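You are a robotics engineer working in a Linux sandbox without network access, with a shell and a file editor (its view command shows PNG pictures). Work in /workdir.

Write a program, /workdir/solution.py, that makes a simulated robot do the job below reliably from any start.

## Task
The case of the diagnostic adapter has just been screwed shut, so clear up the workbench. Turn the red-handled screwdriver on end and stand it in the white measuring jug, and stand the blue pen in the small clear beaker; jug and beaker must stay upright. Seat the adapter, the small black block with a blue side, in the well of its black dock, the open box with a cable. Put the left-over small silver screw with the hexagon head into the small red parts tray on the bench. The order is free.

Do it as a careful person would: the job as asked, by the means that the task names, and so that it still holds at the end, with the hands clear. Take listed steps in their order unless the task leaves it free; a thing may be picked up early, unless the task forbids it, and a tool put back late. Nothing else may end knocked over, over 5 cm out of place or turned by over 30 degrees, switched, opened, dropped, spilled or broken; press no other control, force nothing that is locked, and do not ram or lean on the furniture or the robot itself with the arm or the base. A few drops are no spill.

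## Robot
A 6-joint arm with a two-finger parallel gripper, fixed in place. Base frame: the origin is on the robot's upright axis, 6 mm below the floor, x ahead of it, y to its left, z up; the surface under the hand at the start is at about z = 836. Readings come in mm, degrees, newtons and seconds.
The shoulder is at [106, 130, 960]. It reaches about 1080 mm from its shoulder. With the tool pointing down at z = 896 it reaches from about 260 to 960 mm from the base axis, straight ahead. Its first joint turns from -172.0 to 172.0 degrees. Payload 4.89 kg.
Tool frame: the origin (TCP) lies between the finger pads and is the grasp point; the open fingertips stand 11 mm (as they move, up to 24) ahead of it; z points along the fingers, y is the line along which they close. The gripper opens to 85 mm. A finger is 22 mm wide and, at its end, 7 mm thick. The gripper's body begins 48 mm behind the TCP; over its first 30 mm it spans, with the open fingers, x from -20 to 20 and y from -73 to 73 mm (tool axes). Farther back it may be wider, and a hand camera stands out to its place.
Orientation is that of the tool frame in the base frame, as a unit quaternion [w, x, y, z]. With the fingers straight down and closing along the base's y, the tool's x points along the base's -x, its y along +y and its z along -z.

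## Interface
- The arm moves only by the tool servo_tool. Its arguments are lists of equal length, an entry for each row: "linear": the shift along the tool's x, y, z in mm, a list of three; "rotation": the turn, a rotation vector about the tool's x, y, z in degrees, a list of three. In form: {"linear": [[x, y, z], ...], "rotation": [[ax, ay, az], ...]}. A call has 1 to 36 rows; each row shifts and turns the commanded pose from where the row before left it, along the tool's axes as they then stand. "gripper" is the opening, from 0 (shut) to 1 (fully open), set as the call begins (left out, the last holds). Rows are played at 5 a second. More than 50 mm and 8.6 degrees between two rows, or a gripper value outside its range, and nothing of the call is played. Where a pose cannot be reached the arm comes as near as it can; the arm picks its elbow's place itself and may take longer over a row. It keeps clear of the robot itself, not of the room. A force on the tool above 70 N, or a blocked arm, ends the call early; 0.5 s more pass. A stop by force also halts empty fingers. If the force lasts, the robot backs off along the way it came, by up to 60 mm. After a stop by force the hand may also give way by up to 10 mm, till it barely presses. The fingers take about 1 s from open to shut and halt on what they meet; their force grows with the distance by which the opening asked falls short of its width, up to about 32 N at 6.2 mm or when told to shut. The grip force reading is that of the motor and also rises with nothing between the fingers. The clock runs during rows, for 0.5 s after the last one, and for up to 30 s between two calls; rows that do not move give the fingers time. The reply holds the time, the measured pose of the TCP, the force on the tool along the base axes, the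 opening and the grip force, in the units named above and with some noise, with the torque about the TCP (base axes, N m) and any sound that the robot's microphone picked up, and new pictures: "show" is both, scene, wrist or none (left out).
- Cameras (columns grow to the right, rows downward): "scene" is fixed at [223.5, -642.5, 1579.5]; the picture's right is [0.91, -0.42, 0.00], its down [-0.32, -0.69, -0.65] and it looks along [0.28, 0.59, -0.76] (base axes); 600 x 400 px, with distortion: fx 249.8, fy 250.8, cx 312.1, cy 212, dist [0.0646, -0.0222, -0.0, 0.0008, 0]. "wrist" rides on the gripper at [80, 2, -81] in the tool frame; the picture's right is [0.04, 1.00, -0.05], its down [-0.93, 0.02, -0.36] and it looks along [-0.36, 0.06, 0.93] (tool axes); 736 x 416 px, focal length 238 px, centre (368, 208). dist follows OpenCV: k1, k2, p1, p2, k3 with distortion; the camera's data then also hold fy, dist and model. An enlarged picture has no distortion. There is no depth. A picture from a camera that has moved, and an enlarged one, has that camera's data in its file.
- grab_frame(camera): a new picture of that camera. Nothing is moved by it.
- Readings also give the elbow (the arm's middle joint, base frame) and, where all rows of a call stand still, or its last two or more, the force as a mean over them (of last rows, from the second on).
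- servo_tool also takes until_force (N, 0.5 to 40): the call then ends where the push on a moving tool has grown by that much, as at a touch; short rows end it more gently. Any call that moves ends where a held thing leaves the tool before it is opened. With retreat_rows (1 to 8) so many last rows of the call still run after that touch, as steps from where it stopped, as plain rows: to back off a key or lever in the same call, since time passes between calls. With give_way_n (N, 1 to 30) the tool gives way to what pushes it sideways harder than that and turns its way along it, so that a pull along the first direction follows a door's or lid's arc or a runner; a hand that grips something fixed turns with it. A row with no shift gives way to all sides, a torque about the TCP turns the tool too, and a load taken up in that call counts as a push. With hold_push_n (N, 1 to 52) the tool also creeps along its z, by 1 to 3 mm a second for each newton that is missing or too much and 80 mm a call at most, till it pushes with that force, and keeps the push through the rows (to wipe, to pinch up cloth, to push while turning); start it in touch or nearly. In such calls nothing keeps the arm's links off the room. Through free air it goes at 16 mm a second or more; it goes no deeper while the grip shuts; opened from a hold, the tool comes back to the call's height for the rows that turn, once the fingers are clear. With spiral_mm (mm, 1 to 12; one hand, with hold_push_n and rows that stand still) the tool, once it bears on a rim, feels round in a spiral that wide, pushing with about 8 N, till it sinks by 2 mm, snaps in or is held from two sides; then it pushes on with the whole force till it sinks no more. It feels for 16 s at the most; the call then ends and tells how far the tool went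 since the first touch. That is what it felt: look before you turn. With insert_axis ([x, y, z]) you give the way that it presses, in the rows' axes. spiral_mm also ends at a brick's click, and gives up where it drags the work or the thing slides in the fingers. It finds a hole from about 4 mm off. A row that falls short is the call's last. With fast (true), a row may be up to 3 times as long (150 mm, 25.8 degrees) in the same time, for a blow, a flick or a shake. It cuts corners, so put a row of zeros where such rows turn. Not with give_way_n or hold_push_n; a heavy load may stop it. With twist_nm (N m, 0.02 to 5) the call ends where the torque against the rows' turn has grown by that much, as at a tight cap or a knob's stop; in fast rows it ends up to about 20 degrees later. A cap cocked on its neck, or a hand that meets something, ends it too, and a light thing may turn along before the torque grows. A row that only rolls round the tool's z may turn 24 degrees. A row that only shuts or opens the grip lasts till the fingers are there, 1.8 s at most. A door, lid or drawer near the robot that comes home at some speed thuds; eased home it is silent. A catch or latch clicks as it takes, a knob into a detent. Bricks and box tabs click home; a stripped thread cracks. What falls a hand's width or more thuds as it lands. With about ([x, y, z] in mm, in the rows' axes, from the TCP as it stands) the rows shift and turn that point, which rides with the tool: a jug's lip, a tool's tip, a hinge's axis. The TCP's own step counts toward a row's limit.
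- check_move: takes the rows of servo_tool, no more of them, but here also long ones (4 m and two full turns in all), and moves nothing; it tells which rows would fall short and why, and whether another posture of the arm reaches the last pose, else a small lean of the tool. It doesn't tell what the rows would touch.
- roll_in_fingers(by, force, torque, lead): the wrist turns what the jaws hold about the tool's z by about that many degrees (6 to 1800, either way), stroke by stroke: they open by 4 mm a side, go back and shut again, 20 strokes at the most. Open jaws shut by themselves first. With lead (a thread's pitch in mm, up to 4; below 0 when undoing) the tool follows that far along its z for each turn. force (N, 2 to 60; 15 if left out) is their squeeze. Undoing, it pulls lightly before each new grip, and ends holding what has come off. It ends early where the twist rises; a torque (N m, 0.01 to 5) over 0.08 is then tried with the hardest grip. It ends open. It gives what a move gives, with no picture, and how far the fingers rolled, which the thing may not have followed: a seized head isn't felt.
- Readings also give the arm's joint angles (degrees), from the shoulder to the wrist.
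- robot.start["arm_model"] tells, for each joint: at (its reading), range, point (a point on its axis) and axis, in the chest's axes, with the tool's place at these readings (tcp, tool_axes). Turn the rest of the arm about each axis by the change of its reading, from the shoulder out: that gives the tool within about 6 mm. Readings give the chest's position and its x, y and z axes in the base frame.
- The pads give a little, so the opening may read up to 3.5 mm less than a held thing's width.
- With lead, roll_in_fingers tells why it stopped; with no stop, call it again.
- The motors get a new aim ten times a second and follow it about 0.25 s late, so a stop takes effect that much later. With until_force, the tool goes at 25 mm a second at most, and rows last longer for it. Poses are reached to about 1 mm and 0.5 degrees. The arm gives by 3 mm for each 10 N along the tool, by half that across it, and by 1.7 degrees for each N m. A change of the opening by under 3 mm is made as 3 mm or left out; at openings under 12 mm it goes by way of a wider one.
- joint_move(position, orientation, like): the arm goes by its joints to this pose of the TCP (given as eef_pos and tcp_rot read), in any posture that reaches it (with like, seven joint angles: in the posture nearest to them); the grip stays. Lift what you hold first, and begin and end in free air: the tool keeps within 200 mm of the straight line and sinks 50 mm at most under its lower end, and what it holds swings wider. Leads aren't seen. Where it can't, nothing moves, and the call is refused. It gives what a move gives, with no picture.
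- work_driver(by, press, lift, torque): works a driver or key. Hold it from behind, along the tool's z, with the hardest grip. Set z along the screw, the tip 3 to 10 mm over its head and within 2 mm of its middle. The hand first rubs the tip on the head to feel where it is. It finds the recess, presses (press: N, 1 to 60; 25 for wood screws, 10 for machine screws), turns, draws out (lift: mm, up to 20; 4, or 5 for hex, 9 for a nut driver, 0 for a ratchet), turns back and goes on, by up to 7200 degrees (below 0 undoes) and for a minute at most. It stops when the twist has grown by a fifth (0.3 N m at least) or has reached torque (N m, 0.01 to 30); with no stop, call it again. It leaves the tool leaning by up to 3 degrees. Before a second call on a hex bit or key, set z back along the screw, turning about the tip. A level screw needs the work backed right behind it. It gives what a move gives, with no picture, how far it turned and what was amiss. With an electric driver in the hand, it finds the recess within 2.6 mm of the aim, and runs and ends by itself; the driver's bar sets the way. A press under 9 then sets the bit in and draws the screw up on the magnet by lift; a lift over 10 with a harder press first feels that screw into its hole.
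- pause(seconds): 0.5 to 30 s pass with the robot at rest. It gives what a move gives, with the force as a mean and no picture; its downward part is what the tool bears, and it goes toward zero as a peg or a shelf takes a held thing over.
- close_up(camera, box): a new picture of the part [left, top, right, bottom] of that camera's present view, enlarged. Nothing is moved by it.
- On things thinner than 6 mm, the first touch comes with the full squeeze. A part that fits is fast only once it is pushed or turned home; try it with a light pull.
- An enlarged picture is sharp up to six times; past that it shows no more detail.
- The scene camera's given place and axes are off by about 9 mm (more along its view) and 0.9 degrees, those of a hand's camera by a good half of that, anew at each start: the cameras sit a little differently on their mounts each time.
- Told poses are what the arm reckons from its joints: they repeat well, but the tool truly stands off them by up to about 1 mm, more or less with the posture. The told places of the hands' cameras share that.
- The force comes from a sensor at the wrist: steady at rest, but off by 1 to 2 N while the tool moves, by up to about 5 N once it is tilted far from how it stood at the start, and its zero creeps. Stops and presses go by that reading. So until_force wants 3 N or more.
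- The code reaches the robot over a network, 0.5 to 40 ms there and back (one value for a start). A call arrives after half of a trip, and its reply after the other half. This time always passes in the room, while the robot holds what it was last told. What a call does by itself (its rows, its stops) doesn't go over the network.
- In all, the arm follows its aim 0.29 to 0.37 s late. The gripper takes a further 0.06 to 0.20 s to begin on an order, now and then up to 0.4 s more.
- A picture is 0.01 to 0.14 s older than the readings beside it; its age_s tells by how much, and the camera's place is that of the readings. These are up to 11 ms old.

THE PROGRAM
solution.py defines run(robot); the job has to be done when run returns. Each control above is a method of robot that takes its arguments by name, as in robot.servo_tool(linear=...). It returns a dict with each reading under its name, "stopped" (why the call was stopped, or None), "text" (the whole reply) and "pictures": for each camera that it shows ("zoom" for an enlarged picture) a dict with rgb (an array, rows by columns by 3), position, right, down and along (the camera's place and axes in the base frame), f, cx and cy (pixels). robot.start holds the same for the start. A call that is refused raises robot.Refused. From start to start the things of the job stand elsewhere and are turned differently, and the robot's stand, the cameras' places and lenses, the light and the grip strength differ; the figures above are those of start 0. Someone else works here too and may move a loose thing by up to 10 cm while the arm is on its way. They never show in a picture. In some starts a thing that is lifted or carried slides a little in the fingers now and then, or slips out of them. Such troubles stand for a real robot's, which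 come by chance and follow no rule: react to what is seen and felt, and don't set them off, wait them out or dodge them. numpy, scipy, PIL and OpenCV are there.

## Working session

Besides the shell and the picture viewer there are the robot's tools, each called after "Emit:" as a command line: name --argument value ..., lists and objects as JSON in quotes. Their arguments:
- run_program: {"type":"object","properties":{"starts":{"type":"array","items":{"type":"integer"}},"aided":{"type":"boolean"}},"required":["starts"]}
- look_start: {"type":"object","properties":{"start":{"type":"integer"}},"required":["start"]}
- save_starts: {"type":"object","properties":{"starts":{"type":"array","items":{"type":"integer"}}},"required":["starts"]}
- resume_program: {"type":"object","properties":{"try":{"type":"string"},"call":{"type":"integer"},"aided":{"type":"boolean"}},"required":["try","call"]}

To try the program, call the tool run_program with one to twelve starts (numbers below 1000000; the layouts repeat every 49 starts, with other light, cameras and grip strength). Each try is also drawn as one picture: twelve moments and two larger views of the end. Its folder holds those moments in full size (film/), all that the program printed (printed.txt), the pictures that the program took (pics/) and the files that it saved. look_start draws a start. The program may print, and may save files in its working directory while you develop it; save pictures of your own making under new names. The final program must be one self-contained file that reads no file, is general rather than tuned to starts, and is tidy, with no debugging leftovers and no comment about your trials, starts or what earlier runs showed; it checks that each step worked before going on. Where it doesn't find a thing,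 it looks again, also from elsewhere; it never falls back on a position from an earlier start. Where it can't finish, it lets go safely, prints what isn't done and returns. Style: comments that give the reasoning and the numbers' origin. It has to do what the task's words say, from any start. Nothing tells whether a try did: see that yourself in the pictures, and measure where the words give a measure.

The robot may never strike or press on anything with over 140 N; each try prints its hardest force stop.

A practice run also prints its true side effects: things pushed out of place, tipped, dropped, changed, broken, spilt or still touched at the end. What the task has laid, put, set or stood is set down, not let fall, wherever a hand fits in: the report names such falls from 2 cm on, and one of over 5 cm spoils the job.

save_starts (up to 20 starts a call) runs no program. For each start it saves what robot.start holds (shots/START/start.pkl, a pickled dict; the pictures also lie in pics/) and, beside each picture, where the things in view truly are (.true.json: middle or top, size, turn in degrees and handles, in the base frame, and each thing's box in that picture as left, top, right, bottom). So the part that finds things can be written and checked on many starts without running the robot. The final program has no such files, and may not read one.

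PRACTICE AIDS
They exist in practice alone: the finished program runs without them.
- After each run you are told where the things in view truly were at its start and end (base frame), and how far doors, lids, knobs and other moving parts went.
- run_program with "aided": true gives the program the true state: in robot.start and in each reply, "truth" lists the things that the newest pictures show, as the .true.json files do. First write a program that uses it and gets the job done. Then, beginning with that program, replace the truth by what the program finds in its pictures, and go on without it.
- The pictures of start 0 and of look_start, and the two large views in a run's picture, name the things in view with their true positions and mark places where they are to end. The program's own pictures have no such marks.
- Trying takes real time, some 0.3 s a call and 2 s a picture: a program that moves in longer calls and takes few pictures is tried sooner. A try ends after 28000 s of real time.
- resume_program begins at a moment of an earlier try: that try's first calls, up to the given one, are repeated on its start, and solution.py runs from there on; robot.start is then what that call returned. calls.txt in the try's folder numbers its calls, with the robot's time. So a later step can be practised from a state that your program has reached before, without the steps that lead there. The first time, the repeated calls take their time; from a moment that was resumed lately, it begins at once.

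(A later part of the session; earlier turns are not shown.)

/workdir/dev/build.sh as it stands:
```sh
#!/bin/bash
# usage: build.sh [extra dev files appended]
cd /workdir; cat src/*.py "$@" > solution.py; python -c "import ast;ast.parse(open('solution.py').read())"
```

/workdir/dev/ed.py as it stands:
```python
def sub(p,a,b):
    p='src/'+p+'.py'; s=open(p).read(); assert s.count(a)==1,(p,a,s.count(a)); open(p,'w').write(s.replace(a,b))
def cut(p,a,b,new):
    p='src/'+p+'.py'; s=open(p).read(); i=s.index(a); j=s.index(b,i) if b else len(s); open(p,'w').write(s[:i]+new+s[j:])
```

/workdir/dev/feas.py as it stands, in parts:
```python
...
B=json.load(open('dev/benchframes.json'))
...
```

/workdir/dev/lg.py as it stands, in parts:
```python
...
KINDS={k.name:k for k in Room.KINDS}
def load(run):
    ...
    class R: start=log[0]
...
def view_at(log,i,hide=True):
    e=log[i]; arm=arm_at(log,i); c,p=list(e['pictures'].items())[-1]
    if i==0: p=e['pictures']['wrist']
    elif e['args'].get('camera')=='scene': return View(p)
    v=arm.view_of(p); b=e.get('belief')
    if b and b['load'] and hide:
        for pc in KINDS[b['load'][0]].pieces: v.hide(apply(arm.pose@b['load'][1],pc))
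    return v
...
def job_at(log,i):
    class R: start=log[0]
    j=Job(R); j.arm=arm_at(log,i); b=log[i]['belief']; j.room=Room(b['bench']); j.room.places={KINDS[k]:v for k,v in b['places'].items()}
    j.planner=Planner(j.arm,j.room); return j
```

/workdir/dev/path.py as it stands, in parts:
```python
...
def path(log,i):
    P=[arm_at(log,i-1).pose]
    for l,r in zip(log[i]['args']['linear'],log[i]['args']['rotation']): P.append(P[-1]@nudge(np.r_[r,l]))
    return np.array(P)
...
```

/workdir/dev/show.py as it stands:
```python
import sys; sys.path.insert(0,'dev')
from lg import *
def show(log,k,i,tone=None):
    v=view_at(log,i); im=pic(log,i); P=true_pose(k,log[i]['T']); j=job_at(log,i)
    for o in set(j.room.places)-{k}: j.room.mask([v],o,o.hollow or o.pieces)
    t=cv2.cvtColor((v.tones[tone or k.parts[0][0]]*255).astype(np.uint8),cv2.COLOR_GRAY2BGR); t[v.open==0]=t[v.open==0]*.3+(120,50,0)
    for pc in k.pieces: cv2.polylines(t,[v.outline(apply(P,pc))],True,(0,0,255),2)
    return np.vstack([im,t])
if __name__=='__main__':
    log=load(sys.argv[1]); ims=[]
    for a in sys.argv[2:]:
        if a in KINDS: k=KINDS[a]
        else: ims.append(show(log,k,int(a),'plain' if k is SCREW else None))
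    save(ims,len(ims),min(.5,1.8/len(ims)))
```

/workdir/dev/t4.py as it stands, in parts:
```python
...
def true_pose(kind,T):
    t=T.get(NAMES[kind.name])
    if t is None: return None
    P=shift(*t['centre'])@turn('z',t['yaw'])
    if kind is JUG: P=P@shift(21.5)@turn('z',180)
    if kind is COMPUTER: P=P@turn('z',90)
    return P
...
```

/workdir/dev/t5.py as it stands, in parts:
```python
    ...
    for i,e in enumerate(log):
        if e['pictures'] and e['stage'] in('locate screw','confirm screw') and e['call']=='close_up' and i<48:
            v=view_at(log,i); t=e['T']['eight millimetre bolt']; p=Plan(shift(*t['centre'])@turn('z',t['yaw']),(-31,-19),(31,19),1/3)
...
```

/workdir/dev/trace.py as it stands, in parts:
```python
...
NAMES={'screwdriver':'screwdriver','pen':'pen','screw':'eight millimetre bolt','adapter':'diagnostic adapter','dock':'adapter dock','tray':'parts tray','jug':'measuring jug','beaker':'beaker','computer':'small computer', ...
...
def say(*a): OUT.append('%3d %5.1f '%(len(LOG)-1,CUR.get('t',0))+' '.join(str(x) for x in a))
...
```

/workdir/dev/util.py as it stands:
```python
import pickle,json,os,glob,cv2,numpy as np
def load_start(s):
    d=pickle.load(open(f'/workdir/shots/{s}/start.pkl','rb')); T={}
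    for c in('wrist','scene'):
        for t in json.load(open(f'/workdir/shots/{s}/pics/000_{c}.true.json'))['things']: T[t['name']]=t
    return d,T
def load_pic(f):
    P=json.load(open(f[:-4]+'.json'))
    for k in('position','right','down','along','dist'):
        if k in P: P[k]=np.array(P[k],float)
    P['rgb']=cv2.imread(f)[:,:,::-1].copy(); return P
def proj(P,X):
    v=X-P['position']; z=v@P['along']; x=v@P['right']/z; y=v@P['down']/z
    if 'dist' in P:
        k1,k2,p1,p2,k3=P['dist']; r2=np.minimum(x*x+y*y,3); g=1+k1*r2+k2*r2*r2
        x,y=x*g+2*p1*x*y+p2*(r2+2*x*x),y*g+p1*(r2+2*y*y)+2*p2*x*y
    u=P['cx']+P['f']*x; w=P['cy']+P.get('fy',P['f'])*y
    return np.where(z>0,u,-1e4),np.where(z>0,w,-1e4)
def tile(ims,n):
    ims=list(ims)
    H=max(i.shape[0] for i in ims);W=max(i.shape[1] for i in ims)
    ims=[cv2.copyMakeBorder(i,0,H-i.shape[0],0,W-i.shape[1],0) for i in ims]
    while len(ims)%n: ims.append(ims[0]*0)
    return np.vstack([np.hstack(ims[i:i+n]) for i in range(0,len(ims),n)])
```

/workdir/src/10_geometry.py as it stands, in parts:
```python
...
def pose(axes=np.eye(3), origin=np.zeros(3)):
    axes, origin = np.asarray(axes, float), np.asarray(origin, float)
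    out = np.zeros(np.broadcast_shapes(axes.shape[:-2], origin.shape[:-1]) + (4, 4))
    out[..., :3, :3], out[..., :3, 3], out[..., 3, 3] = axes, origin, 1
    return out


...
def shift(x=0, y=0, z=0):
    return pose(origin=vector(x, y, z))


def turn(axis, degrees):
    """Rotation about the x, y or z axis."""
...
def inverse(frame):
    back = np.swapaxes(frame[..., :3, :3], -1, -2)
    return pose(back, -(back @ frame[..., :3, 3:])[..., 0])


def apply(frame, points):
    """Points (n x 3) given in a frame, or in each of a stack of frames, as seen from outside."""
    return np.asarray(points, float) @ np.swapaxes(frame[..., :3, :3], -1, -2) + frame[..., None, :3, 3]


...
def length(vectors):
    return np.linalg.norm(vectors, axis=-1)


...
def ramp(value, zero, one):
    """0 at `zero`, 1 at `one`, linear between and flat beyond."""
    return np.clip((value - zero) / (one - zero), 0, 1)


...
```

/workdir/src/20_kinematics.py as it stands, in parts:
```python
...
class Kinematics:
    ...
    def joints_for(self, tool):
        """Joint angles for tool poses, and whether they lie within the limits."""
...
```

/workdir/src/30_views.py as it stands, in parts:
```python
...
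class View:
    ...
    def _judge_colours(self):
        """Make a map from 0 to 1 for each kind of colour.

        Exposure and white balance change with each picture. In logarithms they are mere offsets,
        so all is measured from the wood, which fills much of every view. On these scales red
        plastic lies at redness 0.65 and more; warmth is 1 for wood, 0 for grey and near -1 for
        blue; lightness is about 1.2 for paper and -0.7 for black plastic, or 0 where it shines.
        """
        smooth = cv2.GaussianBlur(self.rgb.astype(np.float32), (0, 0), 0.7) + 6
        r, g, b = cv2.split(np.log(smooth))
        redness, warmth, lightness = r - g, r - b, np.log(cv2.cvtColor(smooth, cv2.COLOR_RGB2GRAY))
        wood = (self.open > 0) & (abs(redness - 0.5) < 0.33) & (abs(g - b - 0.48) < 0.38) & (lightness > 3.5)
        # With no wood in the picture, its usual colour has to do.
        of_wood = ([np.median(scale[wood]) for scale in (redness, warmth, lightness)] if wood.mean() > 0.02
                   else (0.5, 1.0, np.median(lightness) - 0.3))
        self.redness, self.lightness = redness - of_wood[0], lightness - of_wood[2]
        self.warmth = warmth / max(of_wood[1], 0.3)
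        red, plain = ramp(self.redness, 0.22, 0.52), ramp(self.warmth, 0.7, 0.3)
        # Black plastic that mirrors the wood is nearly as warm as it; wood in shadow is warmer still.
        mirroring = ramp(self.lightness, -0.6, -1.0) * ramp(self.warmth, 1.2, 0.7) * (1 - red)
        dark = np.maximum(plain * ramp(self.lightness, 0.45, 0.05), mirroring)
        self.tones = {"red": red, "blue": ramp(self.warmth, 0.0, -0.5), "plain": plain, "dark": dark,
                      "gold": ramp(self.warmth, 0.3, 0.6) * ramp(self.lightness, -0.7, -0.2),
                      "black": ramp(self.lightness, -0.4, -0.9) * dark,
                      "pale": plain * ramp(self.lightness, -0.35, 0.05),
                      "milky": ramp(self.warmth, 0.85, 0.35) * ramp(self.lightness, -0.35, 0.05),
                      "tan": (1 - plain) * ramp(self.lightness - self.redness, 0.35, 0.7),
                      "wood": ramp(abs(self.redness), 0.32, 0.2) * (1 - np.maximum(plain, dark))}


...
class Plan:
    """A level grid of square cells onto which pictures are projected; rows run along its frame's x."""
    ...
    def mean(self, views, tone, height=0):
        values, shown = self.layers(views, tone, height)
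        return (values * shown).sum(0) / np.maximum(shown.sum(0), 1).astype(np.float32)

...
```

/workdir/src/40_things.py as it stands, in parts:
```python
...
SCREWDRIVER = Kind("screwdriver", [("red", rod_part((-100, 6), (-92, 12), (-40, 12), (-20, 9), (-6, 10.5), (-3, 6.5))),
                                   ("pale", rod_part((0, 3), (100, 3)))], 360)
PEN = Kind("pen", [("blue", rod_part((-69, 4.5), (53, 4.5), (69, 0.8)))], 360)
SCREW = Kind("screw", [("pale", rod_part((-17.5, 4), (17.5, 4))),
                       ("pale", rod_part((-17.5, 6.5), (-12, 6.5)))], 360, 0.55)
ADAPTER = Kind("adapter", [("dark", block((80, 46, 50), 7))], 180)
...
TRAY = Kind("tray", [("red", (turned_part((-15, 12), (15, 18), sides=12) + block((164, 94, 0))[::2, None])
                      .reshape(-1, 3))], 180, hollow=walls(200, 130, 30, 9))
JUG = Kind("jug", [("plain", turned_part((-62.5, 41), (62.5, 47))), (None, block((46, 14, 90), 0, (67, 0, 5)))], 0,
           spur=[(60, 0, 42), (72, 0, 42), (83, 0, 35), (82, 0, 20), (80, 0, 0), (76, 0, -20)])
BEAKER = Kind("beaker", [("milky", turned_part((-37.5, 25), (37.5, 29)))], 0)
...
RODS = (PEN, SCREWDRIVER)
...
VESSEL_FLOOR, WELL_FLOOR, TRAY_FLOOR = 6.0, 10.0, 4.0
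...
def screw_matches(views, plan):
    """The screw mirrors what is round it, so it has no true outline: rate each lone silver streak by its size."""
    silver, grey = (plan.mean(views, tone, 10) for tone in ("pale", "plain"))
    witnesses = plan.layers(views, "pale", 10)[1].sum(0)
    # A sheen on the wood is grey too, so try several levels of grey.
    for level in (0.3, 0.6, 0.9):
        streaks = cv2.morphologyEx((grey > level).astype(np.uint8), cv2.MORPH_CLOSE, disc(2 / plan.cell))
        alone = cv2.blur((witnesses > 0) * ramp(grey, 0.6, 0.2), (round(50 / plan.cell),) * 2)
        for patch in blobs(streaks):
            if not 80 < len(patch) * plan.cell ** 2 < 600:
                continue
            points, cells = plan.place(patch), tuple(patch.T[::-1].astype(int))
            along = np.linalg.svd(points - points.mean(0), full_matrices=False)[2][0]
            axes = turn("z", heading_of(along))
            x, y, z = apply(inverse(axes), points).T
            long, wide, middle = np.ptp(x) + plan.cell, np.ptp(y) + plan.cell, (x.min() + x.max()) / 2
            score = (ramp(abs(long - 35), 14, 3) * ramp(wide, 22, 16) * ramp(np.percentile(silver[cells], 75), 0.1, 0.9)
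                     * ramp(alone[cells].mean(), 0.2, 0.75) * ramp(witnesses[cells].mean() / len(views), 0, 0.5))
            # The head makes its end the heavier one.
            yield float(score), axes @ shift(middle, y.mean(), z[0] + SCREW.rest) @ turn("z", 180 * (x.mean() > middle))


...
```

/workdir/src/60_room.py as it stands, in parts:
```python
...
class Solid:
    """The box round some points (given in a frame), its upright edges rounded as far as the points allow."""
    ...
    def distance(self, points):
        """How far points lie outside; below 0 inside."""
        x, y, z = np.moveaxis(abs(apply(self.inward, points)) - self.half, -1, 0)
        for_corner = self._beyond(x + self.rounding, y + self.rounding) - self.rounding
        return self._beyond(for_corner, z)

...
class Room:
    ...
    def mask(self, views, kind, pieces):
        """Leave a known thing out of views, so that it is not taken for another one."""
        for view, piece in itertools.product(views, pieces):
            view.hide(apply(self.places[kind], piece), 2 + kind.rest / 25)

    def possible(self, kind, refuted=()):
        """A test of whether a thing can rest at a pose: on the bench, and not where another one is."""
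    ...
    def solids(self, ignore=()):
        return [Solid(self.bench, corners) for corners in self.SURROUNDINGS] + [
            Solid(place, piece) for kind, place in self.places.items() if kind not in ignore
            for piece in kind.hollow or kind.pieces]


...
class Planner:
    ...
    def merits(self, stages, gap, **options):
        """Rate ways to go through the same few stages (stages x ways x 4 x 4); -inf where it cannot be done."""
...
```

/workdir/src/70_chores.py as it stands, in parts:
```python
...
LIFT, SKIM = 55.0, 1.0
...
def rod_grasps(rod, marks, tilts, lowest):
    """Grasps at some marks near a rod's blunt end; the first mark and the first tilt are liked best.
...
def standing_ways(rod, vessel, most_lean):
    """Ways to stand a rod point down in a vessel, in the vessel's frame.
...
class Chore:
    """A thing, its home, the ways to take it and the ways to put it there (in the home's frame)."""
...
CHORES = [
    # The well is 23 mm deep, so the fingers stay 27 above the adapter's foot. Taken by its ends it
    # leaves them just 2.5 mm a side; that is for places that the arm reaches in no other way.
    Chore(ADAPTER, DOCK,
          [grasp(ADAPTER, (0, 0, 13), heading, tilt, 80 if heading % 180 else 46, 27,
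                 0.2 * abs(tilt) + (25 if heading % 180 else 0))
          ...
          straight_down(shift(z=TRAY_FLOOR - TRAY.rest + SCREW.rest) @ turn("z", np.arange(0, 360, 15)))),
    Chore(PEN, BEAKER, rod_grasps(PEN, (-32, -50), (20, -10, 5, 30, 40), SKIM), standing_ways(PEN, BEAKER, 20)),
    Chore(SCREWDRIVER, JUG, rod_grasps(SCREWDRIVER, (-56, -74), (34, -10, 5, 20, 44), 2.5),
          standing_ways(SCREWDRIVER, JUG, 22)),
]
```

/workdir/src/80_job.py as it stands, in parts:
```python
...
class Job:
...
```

```bash
cd /workdir && for h in dock tray beaker jug; do echo $h $(grep -h "  home $h" runs/01[3-8]*/trace.txt | awk '{print $NF}' | sort -rn | head -12); done; for k in computer "pump bottle" jug beaker tray "remote control" dock stamp adapter screwdriver pen screw; do echo "$k:" $(for r in runs/01[78]*; do grep -m1 -oP "find $k \K[0-9.]+" $r/trace.txt; done | sort -n | head -12); done; grep -h "label" runs/01[678]*/trace.txt | cut -c10-70 | head -30
```

```text
dock 0.05 0.03 0.02 0.02 0.02 0.02 0.02 0.01 0.01 0.01 0.00 0.00
tray 0.19 0.13 0.13 0.07 0.04 0.03 0.01 0.01 0.01 0.01 0.00 0.00
beaker 0.00 0.00 0.00 0.00 0.00 0.00 0.00 0.00 0.00 0.00 0.00 0.00
jug 0.13 0.05 0.03 0.00 0.00 0.00 0.00 0.00 0.00 0.00 0.00 0.00
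computer: 0.64 0.70 0.73 0.74 0.79 0.80 0.80 0.80 0.81 0.82 0.82 0.84
pump bottle: 0.84 0.86 0.89 0.89 0.89 0.89 0.89 0.89 0.90 0.90 0.91 0.91
jug: 0.65 0.66 0.71 0.76 0.76 0.77 0.77 0.79 0.81 0.83 0.84 0.84
beaker: 0.71 0.79 0.84 0.87 0.87 0.90 0.94 0.94 0.95 0.97 0.97 0.98
tray: 0.85 0.87 0.88 0.88 0.90 0.90 0.90 0.90 0.92 0.94 0.95 0.95
remote control: 0.67 0.68 0.69 0.70 0.70 0.74 0.75 0.75 0.76 0.77 0.87 0.91
dock: 0.56 0.67 0.69 0.70 0.72 0.73 0.77 0.77 0.79 0.80 0.81 0.90
stamp: 0.51 0.53 0.55 0.58 0.63 0.64 0.65 0.65 0.67 0.71 0.80 0.82
adapter: 0.63 0.71 0.75 0.77 0.79 0.82 0.85 0.87 0.90 0.91 0.91 0.92
screwdriver: 0.91 0.93 0.94 0.94 0.94 0.94 0.95 0.96 0.97 0.97 0.98 0.98
pen: 0.95 0.95 0.96 0.96 0.96 0.96 0.96 0.96 0.98 0.98 0.99 0.99
screw: 0.45 0.83 0.86 0.88 0.89 0.89 0.89 1.00 1.00 1.00 1.00 1.00
   label [ 2. -2.] [ 1.8 -1.8]
   label [-1.2 -1. ] [-0.5 -0.8]
   label [ 0.2 -0.8] [-0.2 -0. ]
   label [ 0.  -0.2] [-0.4  0.6]
   label [0.5 0.2] [ 0.2 -0.5]
   label [-3.  -1.8] [-2.8 -1.5]
   label [0.2 0.2] [0.2 0.5]
   label [2.2 2.2] [2.2 2. ]
   label [-2.2 -1. ] [-1.9 -1. ]
   label [nan nan] [nan nan]
   label [nan nan] [nan nan]
   label [nan nan] [nan nan]
   label [nan nan] [nan nan]
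   label [nan nan] [nan nan]
   label [nan nan] [nan nan]
   label [1.2 0.5] [1.  0.5]
   label [ 0.8 -1. ] [ 0.8 -0.8]
   label [ 0.8 -0.2] [ 0.2 -0.2]
   label [-0.5  0.8] [-0.2  0.5]
   label [1.  2.8] [1.8 1.5]
   label [-0.2  0.2] [-0.2  0. ]
   label [-2.  -2.2] [-1.8 -2.8]
   label [-0.3 -1. ] [-0.8 -0.5]
```

```bash
cd /workdir && sed -n '/TAKE SCREW$/,+4p' runs/018_start19/trace.txt | head -12; python dev/show.py runs/018_start19 screw 49 2>&1 | tail -3; cp /tmp/b.png /tmp/b1.png; python dev/lg.py runs/018_start28 2 0.6 109 112; python - <<'E'
import cv2,numpy as np
a=cv2.imread('/tmp/b1.png');b=cv2.imread('/tmp/b.png');a=cv2.resize(a,(b.shape[1],int(a.shape[0]*b.shape[1]/a.shape[1])));cv2.imwrite('/tmp/b.png',np.vstack([a,b]))
E
```

```text
 47  79.1 TAKE SCREW
 47  79.1   route 1 [ -39    5  121  126   90 -100] room 31 0.0s
 49  81.1   find screw 0.23 (37.1,-38.7|27)
 49  81.1   SETBACK the screw seems to have been moved
 49  81.1   route 1 [  -4   30   43   79   98 -124] room 138 0.0s
 53  87.8 TAKE SCREW
 53  87.8   route 1 [ -39    5  121  126   90 -100] room 31 0.0s
 55  89.8   find screw 0.23 (37.6,-38.4|28)
 58  95.1   feel [0.2 0.2 4.5] F [0.4, -0.6, 1.0]
 60  98.5   gap 0 -> 12.4
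```

View /tmp/b.png

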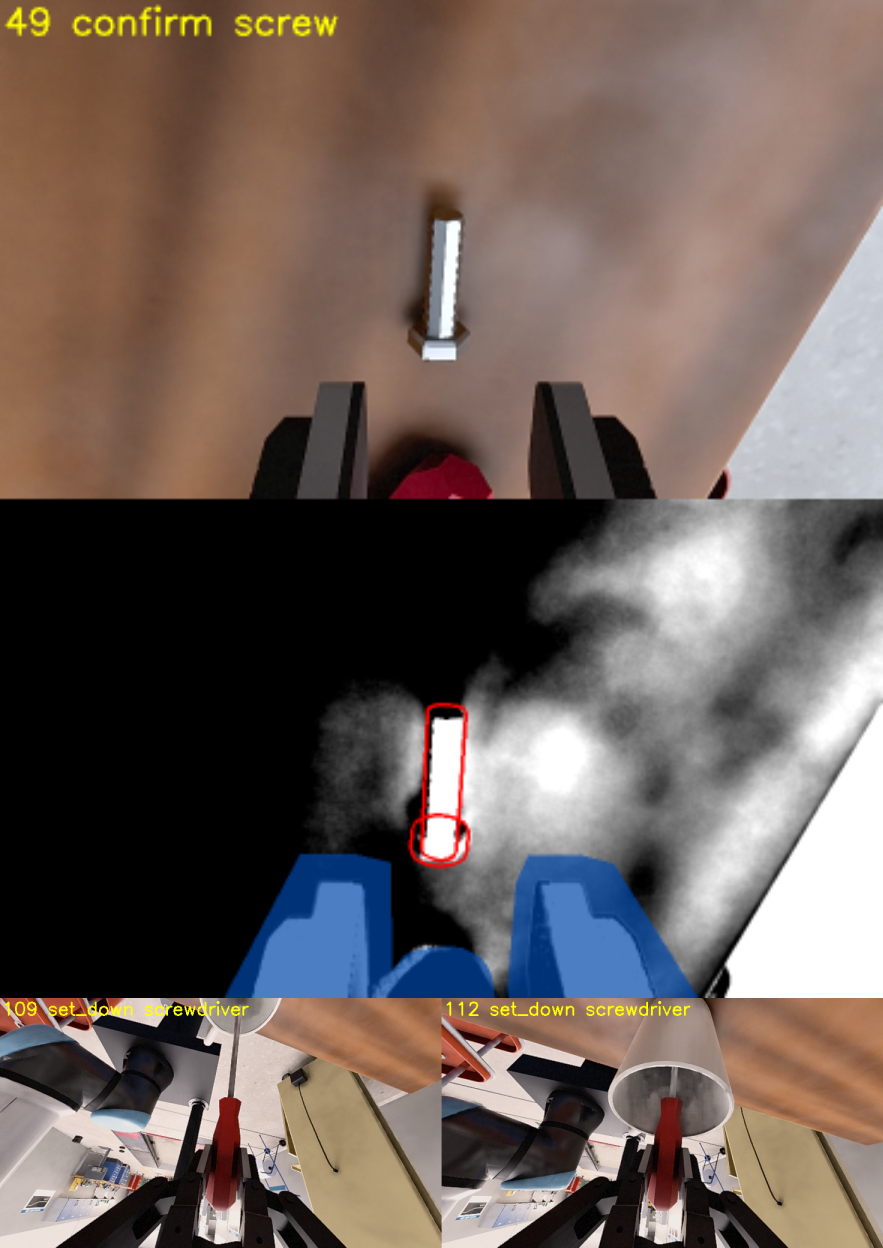

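```bash
cd /workdir && cat dev/loc.py; cat dev/t8.py; head -20 dev/t4.py; sed -n '/^def err/,$p' dev/t4.py | head -20
```

```text
import sys; sys.path.insert(0,'dev')
from lg import *
def cases(names,pats=('runs/009*','runs/01[0-3]*','runs/01[6-9]*','runs/02*')):
    out=[]
    for r in sorted(sum([glob.glob(a) for a in pats],[])):
        try: log=load(r)
        except Exception: continue
        for i,e in enumerate(log):
            if e['call']=='close_up' and e['stage'] in['locate '+n for n in names]:
                k=KINDS[e['stage'][7:]]; P=true_pose(k,e['T']); g=e['belief']['places'].get(k.name)
                if P is not None and g is not None and length((P-g)[:3,3])<110: out.append((r,i,k.name,P,g,[log[0]|{'belief':e['belief']},e]))
    return out
if __name__=='__main__':
    if len(sys.argv)>1: pickle.dump(cases(['adapter','dock','pen','screwdriver','jug','beaker','tray']),open('/tmp/loc.pkl','wb'))
    C=pickle.load(open('/tmp/loc.pkl','rb')); ims=[]; E={}
    for r,i,k,P,g,log in C:
        k=KINDS[k]; j=job_at(log,1); v=view_at(log,1); s=j.find_near(k,g,[v],125)
        if s is None: print(r,i,'none'); continue
        m,w=step_between(P,s); a=((w[2]+90)%180-90)*(k.symmetry>0); E.setdefault(k.name,[]).append((*m[:2],a))
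        if max(abs(m[:2]).max(),abs(a))>(2 if k in(ADAPTER,DOCK) else 3.5):
            print(r,i,k.name,m.round(1),a.round(1)); t=cv2.cvtColor((v.tones['dark']*255).astype(np.uint8),cv2.COLOR_GRAY2BGR); im=pic(log,1)
            cv2.polylines(t,[v.outline(apply(P,k.pieces[0]))],True,(0,255,0),1); cv2.polylines(t,[v.outline(apply(s,k.pieces[0]))],True,(0,0,255),1)
            c=v.project(P[:3,3]).astype(int); ims.append(np.vstack([cv2.copyMakeBorder(x,120,120,120,120,0)[c[1]:c[1]+240,c[0]:c[0]+240] for x in(im,t)]))
    for k,e in E.items(): print(k,len(e),np.sqrt(np.mean(np.square(e),0)).round(2),np.abs(e).max(0).round(1))
    if ims: save(ims[:10],5,1)
import sys; sys.path.insert(0,'dev')
from lg import *
import t2
f0=t2.find
for r in sorted(sum([glob.glob(a) for a in sys.argv[1:]],[])):
    if r[5:8] in('006','007'): arm,views,z,T,log=survey_views(r); bench=find_bench(views,z)
    else:
        log=load(r); views=survey_of(log); e=next(e for e in log if 'belief' in e); bench=e['belief']['bench']; T=e['T']
    o=[]
    def f(k,*a):
        s,P=f0(k,*a); e=err(k,P,T) if k.name in NAMES else '?'
        bad=e!='?' and max(abs(float(x)) for x in e.split('|')[0].split(','))>6
        o.append('%s %.2f%s'%(k.name[-4:],s,'(%s!!)'%e if bad else '')+('!!' if s<=k.least_score else ''))
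        if k is SCREW: o.append('next %.2f'%max([0]+[m for m,Q in screw_matches(a[0],a[1]) if a[2](Q) and length((Q-P)[:3,3])>15]))
        return s,P
    t2.find=f; t=time.time(); Room(bench).take_stock(views); print(r[5:].replace('start',''),*o,'%.0fs'%(time.time()-t))
import sys; sys.path.insert(0,'dev')
from t2 import *
NAMES={'screwdriver':'screwdriver','pen':'pen','screw':'eight millimetre bolt','adapter':'diagnostic adapter','dock':'adapter dock','tray':'parts tray','jug':'measuring jug','beaker':'beaker','computer':'small computer','pump bottle':'sanitiser bottle','stamp':'rubber stamp'}
def true_pose(kind,T):
    t=T.get(NAMES[kind.name])
    if t is None: return None
    P=shift(*t['centre'])@turn('z',t['yaw'])
    if kind is JUG: P=P@shift(21.5)@turn('z',180)
    if kind is COMPUTER: P=P@turn('z',90)
    return P
def err(kind,P,T):
    Q=true_pose(kind,T)
    if Q is None or P is None: return '?'
    m,s=step_between(Q,P); sym=kind.symmetry or 360
    return '%.0f,%.0f'%tuple(m[:2])+('|%.0f'%((s[2]+sym/2)%sym-sym/2) if kind.symmetry or kind is JUG else '')
if __name__=='__main__':
  for run in sorted(glob.glob(sys.argv[1])):
    arm,views,z,T,log=survey_views(run); t=time.time()
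    fr=find_bench(views,z); size=BENCH
    plan=Plan(fr,(-30,-10),size+10,2); o=run[-2:]+' '
def err(kind,P,T):
    Q=true_pose(kind,T)
    if Q is None or P is None: return '?'
    m,s=step_between(Q,P); sym=kind.symmetry or 360
    return '%.0f,%.0f'%tuple(m[:2])+('|%.0f'%((s[2]+sym/2)%sym-sym/2) if kind.symmetry or kind is JUG else '')
if __name__=='__main__':
  for run in sorted(glob.glob(sys.argv[1])):
    arm,views,z,T,log=survey_views(run); t=time.time()
    fr=find_bench(views,z); size=BENCH
    plan=Plan(fr,(-30,-10),size+10,2); o=run[-2:]+' '
    for k in(SCREWDRIVER,PEN,SCREW,ADAPTER,DOCK,TRAY,JUG,BEAKER,COMPUTER,BOTTLE,STAMP):
        sc,P=find(k,views,plan); e=err(k,P,T)
        if k in(COMPUTER,BOTTLE,STAMP) and P is not None: e+='@%.0f,%.0f'%tuple((inverse(fr)@P)[:2,3])
        o+='%s %.2f(%s) '%(k.name[-4:],sc,e)
    print(o,'%.1fs'%(time.time()-t))
```

```bash
cd /workdir && cat > dev/scr.py <<'E'
import sys; sys.path.insert(0,'dev')
from lg import *
import t2
def cases():
    out=[]
    for r in sorted(sum([glob.glob(a) for a in ('runs/009*','runs/01*','runs/02*')],[])):
        try: log=load(r)
        except Exception: continue
        for i,e in enumerate(log):
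            if e['call']=='close_up' and e['stage'] in('locate screw','confirm screw','is_done screw'):
                P=true_pose(SCREW,e['T']); g=e['belief']['places'].get('screw')
                if P is not None and g is not None: out.append((r,i,e['stage'],P,g,[log[0]|{'belief':e['belief']},e]))
    return out
if len(sys.argv)>1: pickle.dump(cases(),open('/tmp/scr.pkl','wb'))
C=pickle.load(open('/tmp/scr.pkl','rb')); S={}
for r,i,st,P,g,log in C:
    j=job_at(log,1); v=view_at(log,1); room=j.room
    if st[0]=='i':
        if TRAY not in room.places: continue
        plan=Plan(room.places[TRAY]@shift(z=TRAY_FLOOR-TRAY.rest),(-95,-60),(95,60),1); ok=lambda p:True
    else:
        for o in set(room.places)-{SCREW}: room.mask([v],o,o.hollow or o.pieces)
        h=17+(125 if st[0]=='l' else 40); plan=Plan(shift(*g[:2,3],room.height),(-h,-h),(h,h),1); ok=room.possible(SCREW)
    M=[(s,length((p-P)[:2,3]),p) for s,p in screw_matches([v],plan) if ok(p)]
    good=max([(s,d) for s,d,p in M if d<8]+[(0,0)]); bad=max([s for s,d,p in M if d>=8]+[0])
    there=length((P-g)[:2,3])<(110 if st[0]=='l' else 20)
    S.setdefault(st,[]).append((good[0] if there else 1,bad,good[1],r[5:].replace('start','')+':%d'%i))
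for st,L in S.items():
    print(st,len(L),'err rms %.1f max %.1f'%(np.sqrt(np.mean([l[2]**2 for l in L])),max(l[2] for l in L)))
    print('  low',['%.2f %s'%(l[0],l[3]) for l in sorted(L)[:7]]); print('  false',['%.2f/%.2f %s'%(l[1],l[0],l[3]) for l in sorted(L,key=lambda l:-l[1])[:6]])
E
python dev/scr.py 1
```

```text
locate screw 61 err rms 1.3 max 3.0
  low ['0.49 016_27:60', '0.61 016_27:62', '0.79 016_27:77', '0.92 016_25:47', '1.00 018_30:111', '1.00 010_9:81', '1.00 018_30:109']
  false ['0.66/1.00 016_27:75', '0.58/1.00 016_38:70', '0.43/1.00 017_19:236', '0.41/1.00 013_3:45', '0.40/1.00 009_3:42', '0.40/1.00 017_19:77']
confirm screw 52 err rms 1.5 max 3.2
  low ['0.00 018_19:49', '0.00 018_19:55', '0.00 017_19:256', '0.00 017_19:238', '0.27 017_19:91', '0.42 017_19:250', '0.46 017_19:85']
  false ['0.59/1.00 018_30:91', '0.47/1.00 016_38:72', '0.33/1.00 018_34:56', '0.29/0.46 017_19:85', '0.27/0.27 017_19:91', '0.27/1.00 018_31:98']
is_done screw 53 err rms 1.4 max 3.1
  low ['1.00 018_30:103', '1.00 018_30:105', '1.00 018_30:107', '1.00 018_36:73', '1.00 016_38:88', '1.00 016_25:64', '1.00 013_21:92']
  false ['0.00/1.00 010_10:58', '0.00/1.00 010_11:59', '0.00/1.00 010_14:68', '0.00/1.00 010_2:59', '0.00/1.00 010_8:70', '0.00/1.00 010_9:99']
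```

```bash
cd /workdir && cp -r src /tmp/src_bak && python - <<'E'
import sys; sys.path.insert(0,'dev')
from ed import *
sub('30_views','''                      "black": ramp(''','''                      "steel": ramp(self.warmth, 0.7, -0.1),
                      "black": ramp(''')
sub('40_things','''for tone in ("pale", "plain"))''','''for tone in ("pale", "steel"))''')
sub('40_things','for level in (0.3, 0.6, 0.9):','for level in (0.15, 0.3, 0.45, 0.6, 0.72):')
sub('40_things','ramp(grey, 0.6, 0.2)','ramp(max(level, 0.3) - grey, 0, 0.2)')
E
dev/build.sh dev/trace.py; python dev/scr.py; python dev/t8.py 'runs/018*' 'runs/016_start25' 'runs/016_start27'| grep -oP '^\S+|crew.*' | paste - -
```

```text
locate screw 61 err rms 1.3 max 3.0
  low ['0.95 016_27:62', '1.00 010_9:81', '1.00 018_30:109', '1.00 016_13:59', '1.00 018_36:56', '1.00 017_16:49', '1.00 016_35:47']
  false ['0.68/1.00 016_27:75', '0.58/1.00 016_38:70', '0.47/1.00 017_19:89', '0.44/1.00 017_19:248', '0.44/1.00 018_19:47', '0.44/1.00 017_19:95']
confirm screw 52 err rms 1.4 max 2.7
  low ['0.75 013_21:77', '0.76 016_24:49', '1.00 010_14:43', '1.00 018_36:50', '1.00 016_35:49', '1.00 018_30:113', '1.00 016_24:64']
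  false ['0.70/1.00 018_30:91', '0.47/1.00 016_38:72', '0.33/1.00 017_19:79', '0.33/1.00 018_34:56', '0.29/1.00 017_19:85', '0.27/1.00 017_19:91']
is_done screw 53 err rms 1.5 max 3.1
  low ['1.00 018_30:103', '1.00 018_30:105', '1.00 018_30:107', '1.00 018_36:73', '1.00 017_18:66', '1.00 016_38:88', '1.00 013_21:94']
  false ['0.00/1.00 010_10:58', '0.00/1.00 010_11:59', '0.00/1.00 010_14:68', '0.00/1.00 010_2:59', '0.00/1.00 010_8:70', '0.00/1.00 010_9:99']
016_25	crew 0.60 next 0.45 11s
016_27	crew 1.00 next 0.36 9s
018_19	crew 1.00 next 0.42 9s
018_28	crew 1.00 next 0.43 9s
018_30	crew 1.00 next 0.45 9s
018_31	crew 0.46!! next 0.40 9s
018_34	crew 0.88 next 0.36 9s
018_36	crew 1.00 next 0.51 10s
```

```bash
cd /workdir && cat dev/feas2.py; cat dev/path.py; cat > dev/falls.py <<'E'
import sys; sys.path.insert(0,'dev')
from lg import *
for r in sorted(glob.glob('runs/0*')):
    try: log=pickle.load(open(r+'/log.pkl','rb')); log[0]['call']
    except Exception: continue
    for i,e in enumerate(log):
        if 'left the tool' in (e.get('stopped') or '') and e.get('belief') and e['belief']['load']:
            n=NAMES[e['belief']['load'][0]]; B=inverse(e['belief']['bench'])
            seq=[t for x in log[i:i+7] for t in x.get('truth') or [] if t['name']==n]
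            if not seq: continue
            w,x,y,z=e['tcp_rot']; P=pose(Rotation.from_quat([x,y,z,w]).as_matrix(),e['eef_pos'])@e['belief']['load'][1]
            a=(B@P)[:3,3]; b=apply(B,[seq[-1]['centre']])[0]
            print(r[5:],i,n[-8:],'hand',a.round().astype(int),'rest',b.round().astype(int),'d %.0f'%length((a-b)[:2]),'tilt',seq[-1].get('tilt'))
E
python dev/falls.py
```

```text
import sys; sys.path.insert(0,'dev')
from feas import *
for s,k in((14,2),(15,2),(9,2)):
    print(s,rate(job_of(s),CHORES[k]))
j=job_of(15); c=CHORES[2]; ways=c.ways.at(j.room.places[BEAKER]); K=j.arm.kinematics
for g in c.grasps:
    st=ways.stages(inverse(g.tool)); J,ok=K.joints_for(st); ok=ok.all(0)
    if not ok.any(): continue
    room=np.array([j.planner.clearance(s[ok],g.opening,ignore=[PEN],floor=0) for s in J])
    k=room.min(0).argmax(); q=J[1][ok][k]; hand=hand_spheres(g.opening,j.arm.camera); M=apply(K.tool_pose(q),hand[:,:3])
    D=np.array([s.distance(M)-hand[:,3] for s in j.room.solids([PEN])]); a,b=np.unravel_index(D.argmin(),D.shape)
    print('%.0f'%g.cost,ok.sum(),room[:,k].round(),q.round(),'solid',a,j.room.solids([PEN])[a].half,hand[b].round(),D.min().round())
import sys; sys.path.insert(0,'dev')
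from lg import *
def path(log,i):
    P=[arm_at(log,i-1).pose]
    for l,r in zip(log[i]['args']['linear'],log[i]['args']['rotation']): P.append(P[-1]@nudge(np.r_[r,l]))
    return np.array(P)
if __name__=='__main__':
  log=load(sys.argv[1]); k=KINDS[sys.argv[2]]
  for i in map(int,sys.argv[3:]):
    j=job_at(log,i); P=path(log,i); hand=hand_spheres(4,j.arm.camera); S=[Solid(j.room.places[k],p) for p in k.pieces]
    D=np.array([s.distance(apply(P,hand[:,:3]))-hand[:,3] for s in S]).min(0)
    J=j.arm.kinematics.joints_for(P)[0]
    print(i,'hand',D.min(1).round()); print('all',j.planner.clearance(J,4).round()); n=D.min(1).argmin(); print(hand[D[n].argmin()],apply(inverse(j.room.places[k]),P[max(n-3,0):n+4,:3,3]).round().tolist(), log[i]['time_s']-log[i-1]['R']['time_s'],len(P))
009_start4 95 ewdriver hand [238 730 121] rest [225 789  11] d 60 tilt 0
009_start5 89 pen hand [379 907  60] rest [378 907   5] d 1 tilt 0
009_start6 77 pen hand [275 972  91] rest [ 234 1000    6] d 50 tilt 0
009_start6 92 pen hand [ 236 1000   59] rest [ 224 1001    6] d 12 tilt 90
010_start8 49 tre bolt hand [ 39 679  53] rest [ 36 678   6] d 3 tilt 0
013_start21 30  adapter hand [629 836  70] rest [628 837  23] d 2 tilt 0
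013_start21 45  adapter hand [627 836  69] rest [629 835  23] d 2 tilt 0
016_start13 92 pen hand [381 745 113] rest [378 772   3] d 27 tilt 0
016_start25 104 ewdriver hand [300 716 104] rest [337 735  12] d 41 tilt 0
016_start27 71 tre bolt hand [ 94 719  87] rest [ 72 698   5] d 31 tilt 0
016_start27 137 ewdriver hand [143 505 205] rest [ 72 572  11] d 98 tilt 0
016_start35 104 ewdriver hand [196 796 102] rest [249 771  10] d 59 tilt 90
016_start38 33  adapter hand [495 951  86] rest [417 977  24] d 83 tilt 0
016_start38 104 pen hand [338 755  84] rest [331 768   4] d 15 tilt 0
016_start38 120 pen hand [472 590 309] rest [457 610   4] d 25 tilt 0
016_start38 161 ewdriver hand [150 493 166] rest [  3 584  11] d 173 tilt 0
016_start38 175 ewdriver hand [  2 582  57] rest [ -2 586  11] d 6 tilt 0
017_start17 32  adapter hand [530 888  70] rest [529 890  24] d 3 tilt 0
017_start17 126 ewdriver hand [204 583 253] rest [236 635  11] d 61 tilt 0
017_start17 142 ewdriver hand [221 581 183] rest [216 604  11] d 24 tilt 90
017_start19 180  adapter hand [ 536 1033   91] rest [ 462 1063   25] d 80 tilt 0
017_start22 33  adapter hand [492 857  80] rest [462 830  24] d 40 tilt 0
018_start19 111 ewdriver hand [ 97 866  57] rest [ 95 864  12] d 3 tilt 0
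018_start19 126 ewdriver hand [ 96 862  58] rest [ 95 865  12] d 3 tilt 0
018_start30 33  adapter hand [557 951 102] rest [553 932  25] d 19 tilt 0
018_start30 99 tre bolt hand [ 178 1198  109] rest [ 192 1158    6] d 42 tilt 0
018_start30 171 ewdriver hand [112 804 110] rest [111 825  12] d 22 tilt 0
018_start34 130 ewdriver hand [284 767 138] rest [319 640  12] d 132 tilt 90
```

```bash
cd /workdir && cat > dev/fallfeas.py <<'E'
import sys; sys.path.insert(0,'dev')
from lg import *
from path import path
import os
def cases():
    out=[]; seen=set()
    for r in sorted(glob.glob('runs/01[0-9]*')+glob.glob('runs/02*'))[::-1]:
        s=int(r.split('start')[1])%49
        if s in seen or not os.path.exists(r+'/log.pkl'): continue
        log=load(r); seen.add(s); got=set()
        for i,e in enumerate(log):
            b=e.get('belief')
            if b and b['load'] and e['call']=='servo_tool' and e['stage'].startswith('set_down') and b['load'][0] not in got:
                got.add(b['load'][0]); P=[path(log,i)]
                k=i+1
                while log[k]['call']=='servo_tool' and 'until_force' not in log[k]['args']: P.append(path(log,k)); k+=1
                out.append((s,b['load'][0],np.concatenate(P)@b['load'][1],[log[0]|{'belief':b},{**e,'pictures':{}}]))
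    return out
if not os.path.exists('/tmp/ff.pkl'): pickle.dump(cases(),open('/tmp/ff.pkl','wb'))
C=pickle.load(open('/tmp/ff.pkl','rb')); rng=np.random.default_rng(0); R={}; X={}
for s,n,P,log in C:
    j=job_at(log,1); k=KINDS[n]; c=next(c for c in CHORES if c.thing is k); B=inverse(j.room.bench)
    X.setdefault(n,[]).append(int((B@P)[:,0,3].min()-min((B@P)[[0,-1],0,3])))
    for _ in range(12):
        for _ in range(50):
            p=P[rng.integers(len(P))][:2,3]+rng.normal(0,40,2); Q=shift(*p,j.room.height+k.rest)@turn('z',rng.uniform(0,360))
            pts=apply(Q,np.vstack([k.points,k.points*.5,[[0,0,0]]]))
            if all(sd.distance(pts).min()>0 for sd in j.room.solids([k])) and (B@Q)[0,3]>0: break
        m=max(j.planner.merits(np.array([[Q@g.tool],[shift(z=LIFT)@Q@g.tool]]),g.opening,ignore=[k],floor=0)[0] for g in c.grasps)
        reach=any(j.arm.kinematics.joints_for(np.array([Q@g.tool,shift(z=LIFT)@Q@g.tool]))[1].all() for g in c.grasps)
        near=min((Solid(pl,pc).distance(pts).min(),o.name[-4:]) for o,pl in j.room.places.items() if o is not k for pc in o.hollow or o.pieces)
        R.setdefault(n,[]).append((np.isfinite(m),s,(B@Q)[:2,3].round().astype(int).tolist(),'%s%.0f'%near[::-1] if reach else 'REACH'))
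for n,L in R.items(): print(n,len(L),'%.3f'%np.mean([l[0] for l in L]),'detour',sorted(X[n])[:8],[l[1:] for l in L if not l[0]][:22])
E
time python dev/fallfeas.py
```

```text
adapter 324 0.972 detour [-23, 0, 0, 0, 0, 0, 0, 0] [(19, [494, 1088], 'dock4'), (16, [622, 1129], 'dock3'), (3, [562, 912], 'dock1'), (12, [616, 1012], 'REACH'), (12, [682, 953], 'REACH'), (12, [591, 860], 'tamp14'), (12, [652, 930], 'REACH'), (12, [632, 918], 'REACH'), (12, [667, 932], 'REACH')]
screw 312 0.987 detour [0, 0, 0, 0, 0, 0, 0, 0] [(22, [280, 888], 'iver1'), (3, [125, 1005], 'tray3'), (21, [87, 615], 'jug1'), (11, [185, 846], 'iver1')]
pen 312 0.804 detour [-95, 0, 0, 0, 0, 0, 0, 0] [(36, [588, 358], 'REACH'), (36, [513, 392], 'aker5'), (36, [523, 452], 'aker20'), (36, [615, 380], 'REACH'), (34, [599, 549], 'REACH'), (34, [692, 579], 'REACH'), (34, [568, 347], 'REACH'), (34, [550, 530], 'ttle6'), (34, [610, 535], 'ttle9'), (31, [464, 671], 'ttle16'), (31, [565, 453], 'aker5'), (30, [605, 650], 'REACH'), (30, [628, 819], 'REACH'), (30, [614, 698], 'ttle5'), (30, [551, 780], 'tamp8'), (28, [614, 342], 'REACH'), (19, [574, 507], 'aker5'), (19, [662, 431], 'REACH'), (19, [590, 480], 'REACH'), (19, [503, 394], 'uter17'), (26, [592, 428], 'REACH'), (26, [484, 530], 'aker4')]
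screwdriver 312 0.942 detour [-47, -45, -43, -16, -15, -10, -6, -5] [(36, [58, 527], 'jug8'), (31, [230, 724], 'jug26'), (28, [38, 529], 'jug9'), (26, [255, 292], 'uter2'), (26, [114, 265], 'jug13'), (26, [257, 444], 'jug20'), (16, [251, 549], 'jug19'), (38, [131, 169], 'jug23'), (13, [31, 247], 'jug2'), (13, [83, 146], 'jug41'), (13, [94, 353], 'jug34'), (13, [11, 227], 'jug18'), (21, [189, 888], 'tray11'), (21, [173, 629], 'jug20'), (15, [162, 498], 'jug13'), (12, [106, 383], 'jug9'), (2, [136, 525], 'jug34'), (2, [129, 528], 'jug29')]
real	3m50.045s
user	3m49.680s
sys	0m0.299s
```

```bash
cd /workdir && python - <<'E'
import sys; sys.path.insert(0,'dev')
from ed import *
sub('70_chores','''    Chore(PEN, BEAKER, rod_grasps(PEN, (-32, -50), (20, -10, 5, 30, 40), SKIM), standing_ways(PEN, BEAKER, 20)),
    Chore(SCREWDRIVER, JUG, rod_grasps(SCREWDRIVER, (-56, -74), (34, -10, 5, 20, 44), 2.5),
''','''    Chore(PEN, BEAKER, rod_grasps(PEN, (-32, -50, 5, 42), (20, -44, -28, -10, 5, 30, 40), SKIM),
          standing_ways(PEN, BEAKER, 20)),
    Chore(SCREWDRIVER, JUG, rod_grasps(SCREWDRIVER, (-56, -74), (34, -44, -28, -10, 5, 20, 44), 2.5),
''')
s=open('dev/fallfeas.py').read()
a=s.index('        m=max('); b=s.index('        near=')
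s=s[:a]+'''        m=-np.inf; reach=False
        for op in {g.opening for g in c.grasps}:
            W=Q@np.array([g.tool for g in c.grasps if g.opening==op]); st=np.array([W,shift(z=LIFT)@W])
            m=max(m,j.planner.merits(st,op,ignore=[k],floor=0).max()); reach|=j.arm.kinematics.joints_for(st)[1].all(0).any()
'''+s[b:]
open('dev/fallfeas.py','w').write(s)
E
dev/build.sh dev/trace.py; time python dev/fallfeas.py
```

```text
adapter 324 0.972 detour [-23, 0, 0, 0, 0, 0, 0, 0] [(19, [494, 1088], 'dock4'), (16, [622, 1129], 'dock3'), (3, [562, 912], 'dock1'), (12, [616, 1012], 'REACH'), (12, [682, 953], 'REACH'), (12, [591, 860], 'tamp14'), (12, [652, 930], 'REACH'), (12, [632, 918], 'REACH'), (12, [667, 932], 'REACH')]
screw 312 0.987 detour [0, 0, 0, 0, 0, 0, 0, 0] [(22, [280, 888], 'iver1'), (3, [125, 1005], 'tray3'), (21, [87, 615], 'jug1'), (11, [185, 846], 'iver1')]
pen 312 0.904 detour [-95, 0, 0, 0, 0, 0, 0, 0] [(36, [588, 358], 'aker25'), (36, [615, 380], 'aker25'), (34, [599, 549], 'REACH'), (34, [692, 579], 'REACH'), (34, [568, 347], 'uter23'), (34, [610, 535], 'ttle9'), (30, [605, 650], 'REACH'), (30, [614, 698], 'ttle5'), (28, [614, 342], 'uter1'), (19, [574, 507], 'aker5'), (19, [662, 431], 'REACH'), (19, [503, 394], 'uter17'), (26, [622, 462], 'aker65'), (26, [659, 536], 'aker25'), (18, [662, 464], 'REACH'), (16, [683, 478], 'aker23'), (16, [683, 407], 'REACH'), (24, [597, 469], 'aker1'), (24, [697, 467], 'REACH'), (3, [607, 359], 'uter13'), (3, [619, 435], 'aker10'), (21, [638, 402], 'REACH')]
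screwdriver 312 0.955 detour [-47, -45, -43, -16, -15, -10, -6, -5] [(36, [58, 527], 'jug8'), (31, [230, 724], 'jug26'), (28, [38, 529], 'jug9'), (26, [255, 292], 'uter2'), (26, [114, 265], 'jug13'), (26, [257, 444], 'jug20'), (16, [251, 549], 'jug19'), (38, [131, 169], 'jug23'), (13, [31, 247], 'jug2'), (13, [94, 353], 'jug34'), (13, [11, 227], 'jug18'), (21, [189, 888], 'tray11'), (21, [173, 629], 'jug20'), (12, [106, 383], 'jug9')]
real	0m27.398s
user	0m27.437s
sys	0m0.156s
```

```bash
cd /workdir && cat > /tmp/stage.py <<'E'
# dev only: stage rare situations to exercise the recovery paths
_up=Job.adapter_is_upright; _cg=Job.choose_grasp; ONCE=set()
def _upright(j,views):
    if 'a' not in ONCE:
        ONCE.add('a'); j.room.places[ADAPTER]=j.room.places[ADAPTER]@turn('x',90); return False
    r=_up(j,views); say('  upright',r); return r
def _choose(j,c,w):
    if c.thing in RODS and c.thing not in ONCE:
        ONCE.add(c.thing); return _cg(j,Chore(c.thing,c.home,rod_grasps(c.thing,(42,) if c.thing is PEN else(-74,),(-44,),SKIM if c.thing is PEN else 2.5),c.ways),w)
    return _cg(j,c,w)
Job.adapter_is_upright=_upright; Job.choose_grasp=_choose
E
dev/build.sh dev/trace.py /tmp/stage.py
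```

```text
(no output)
```

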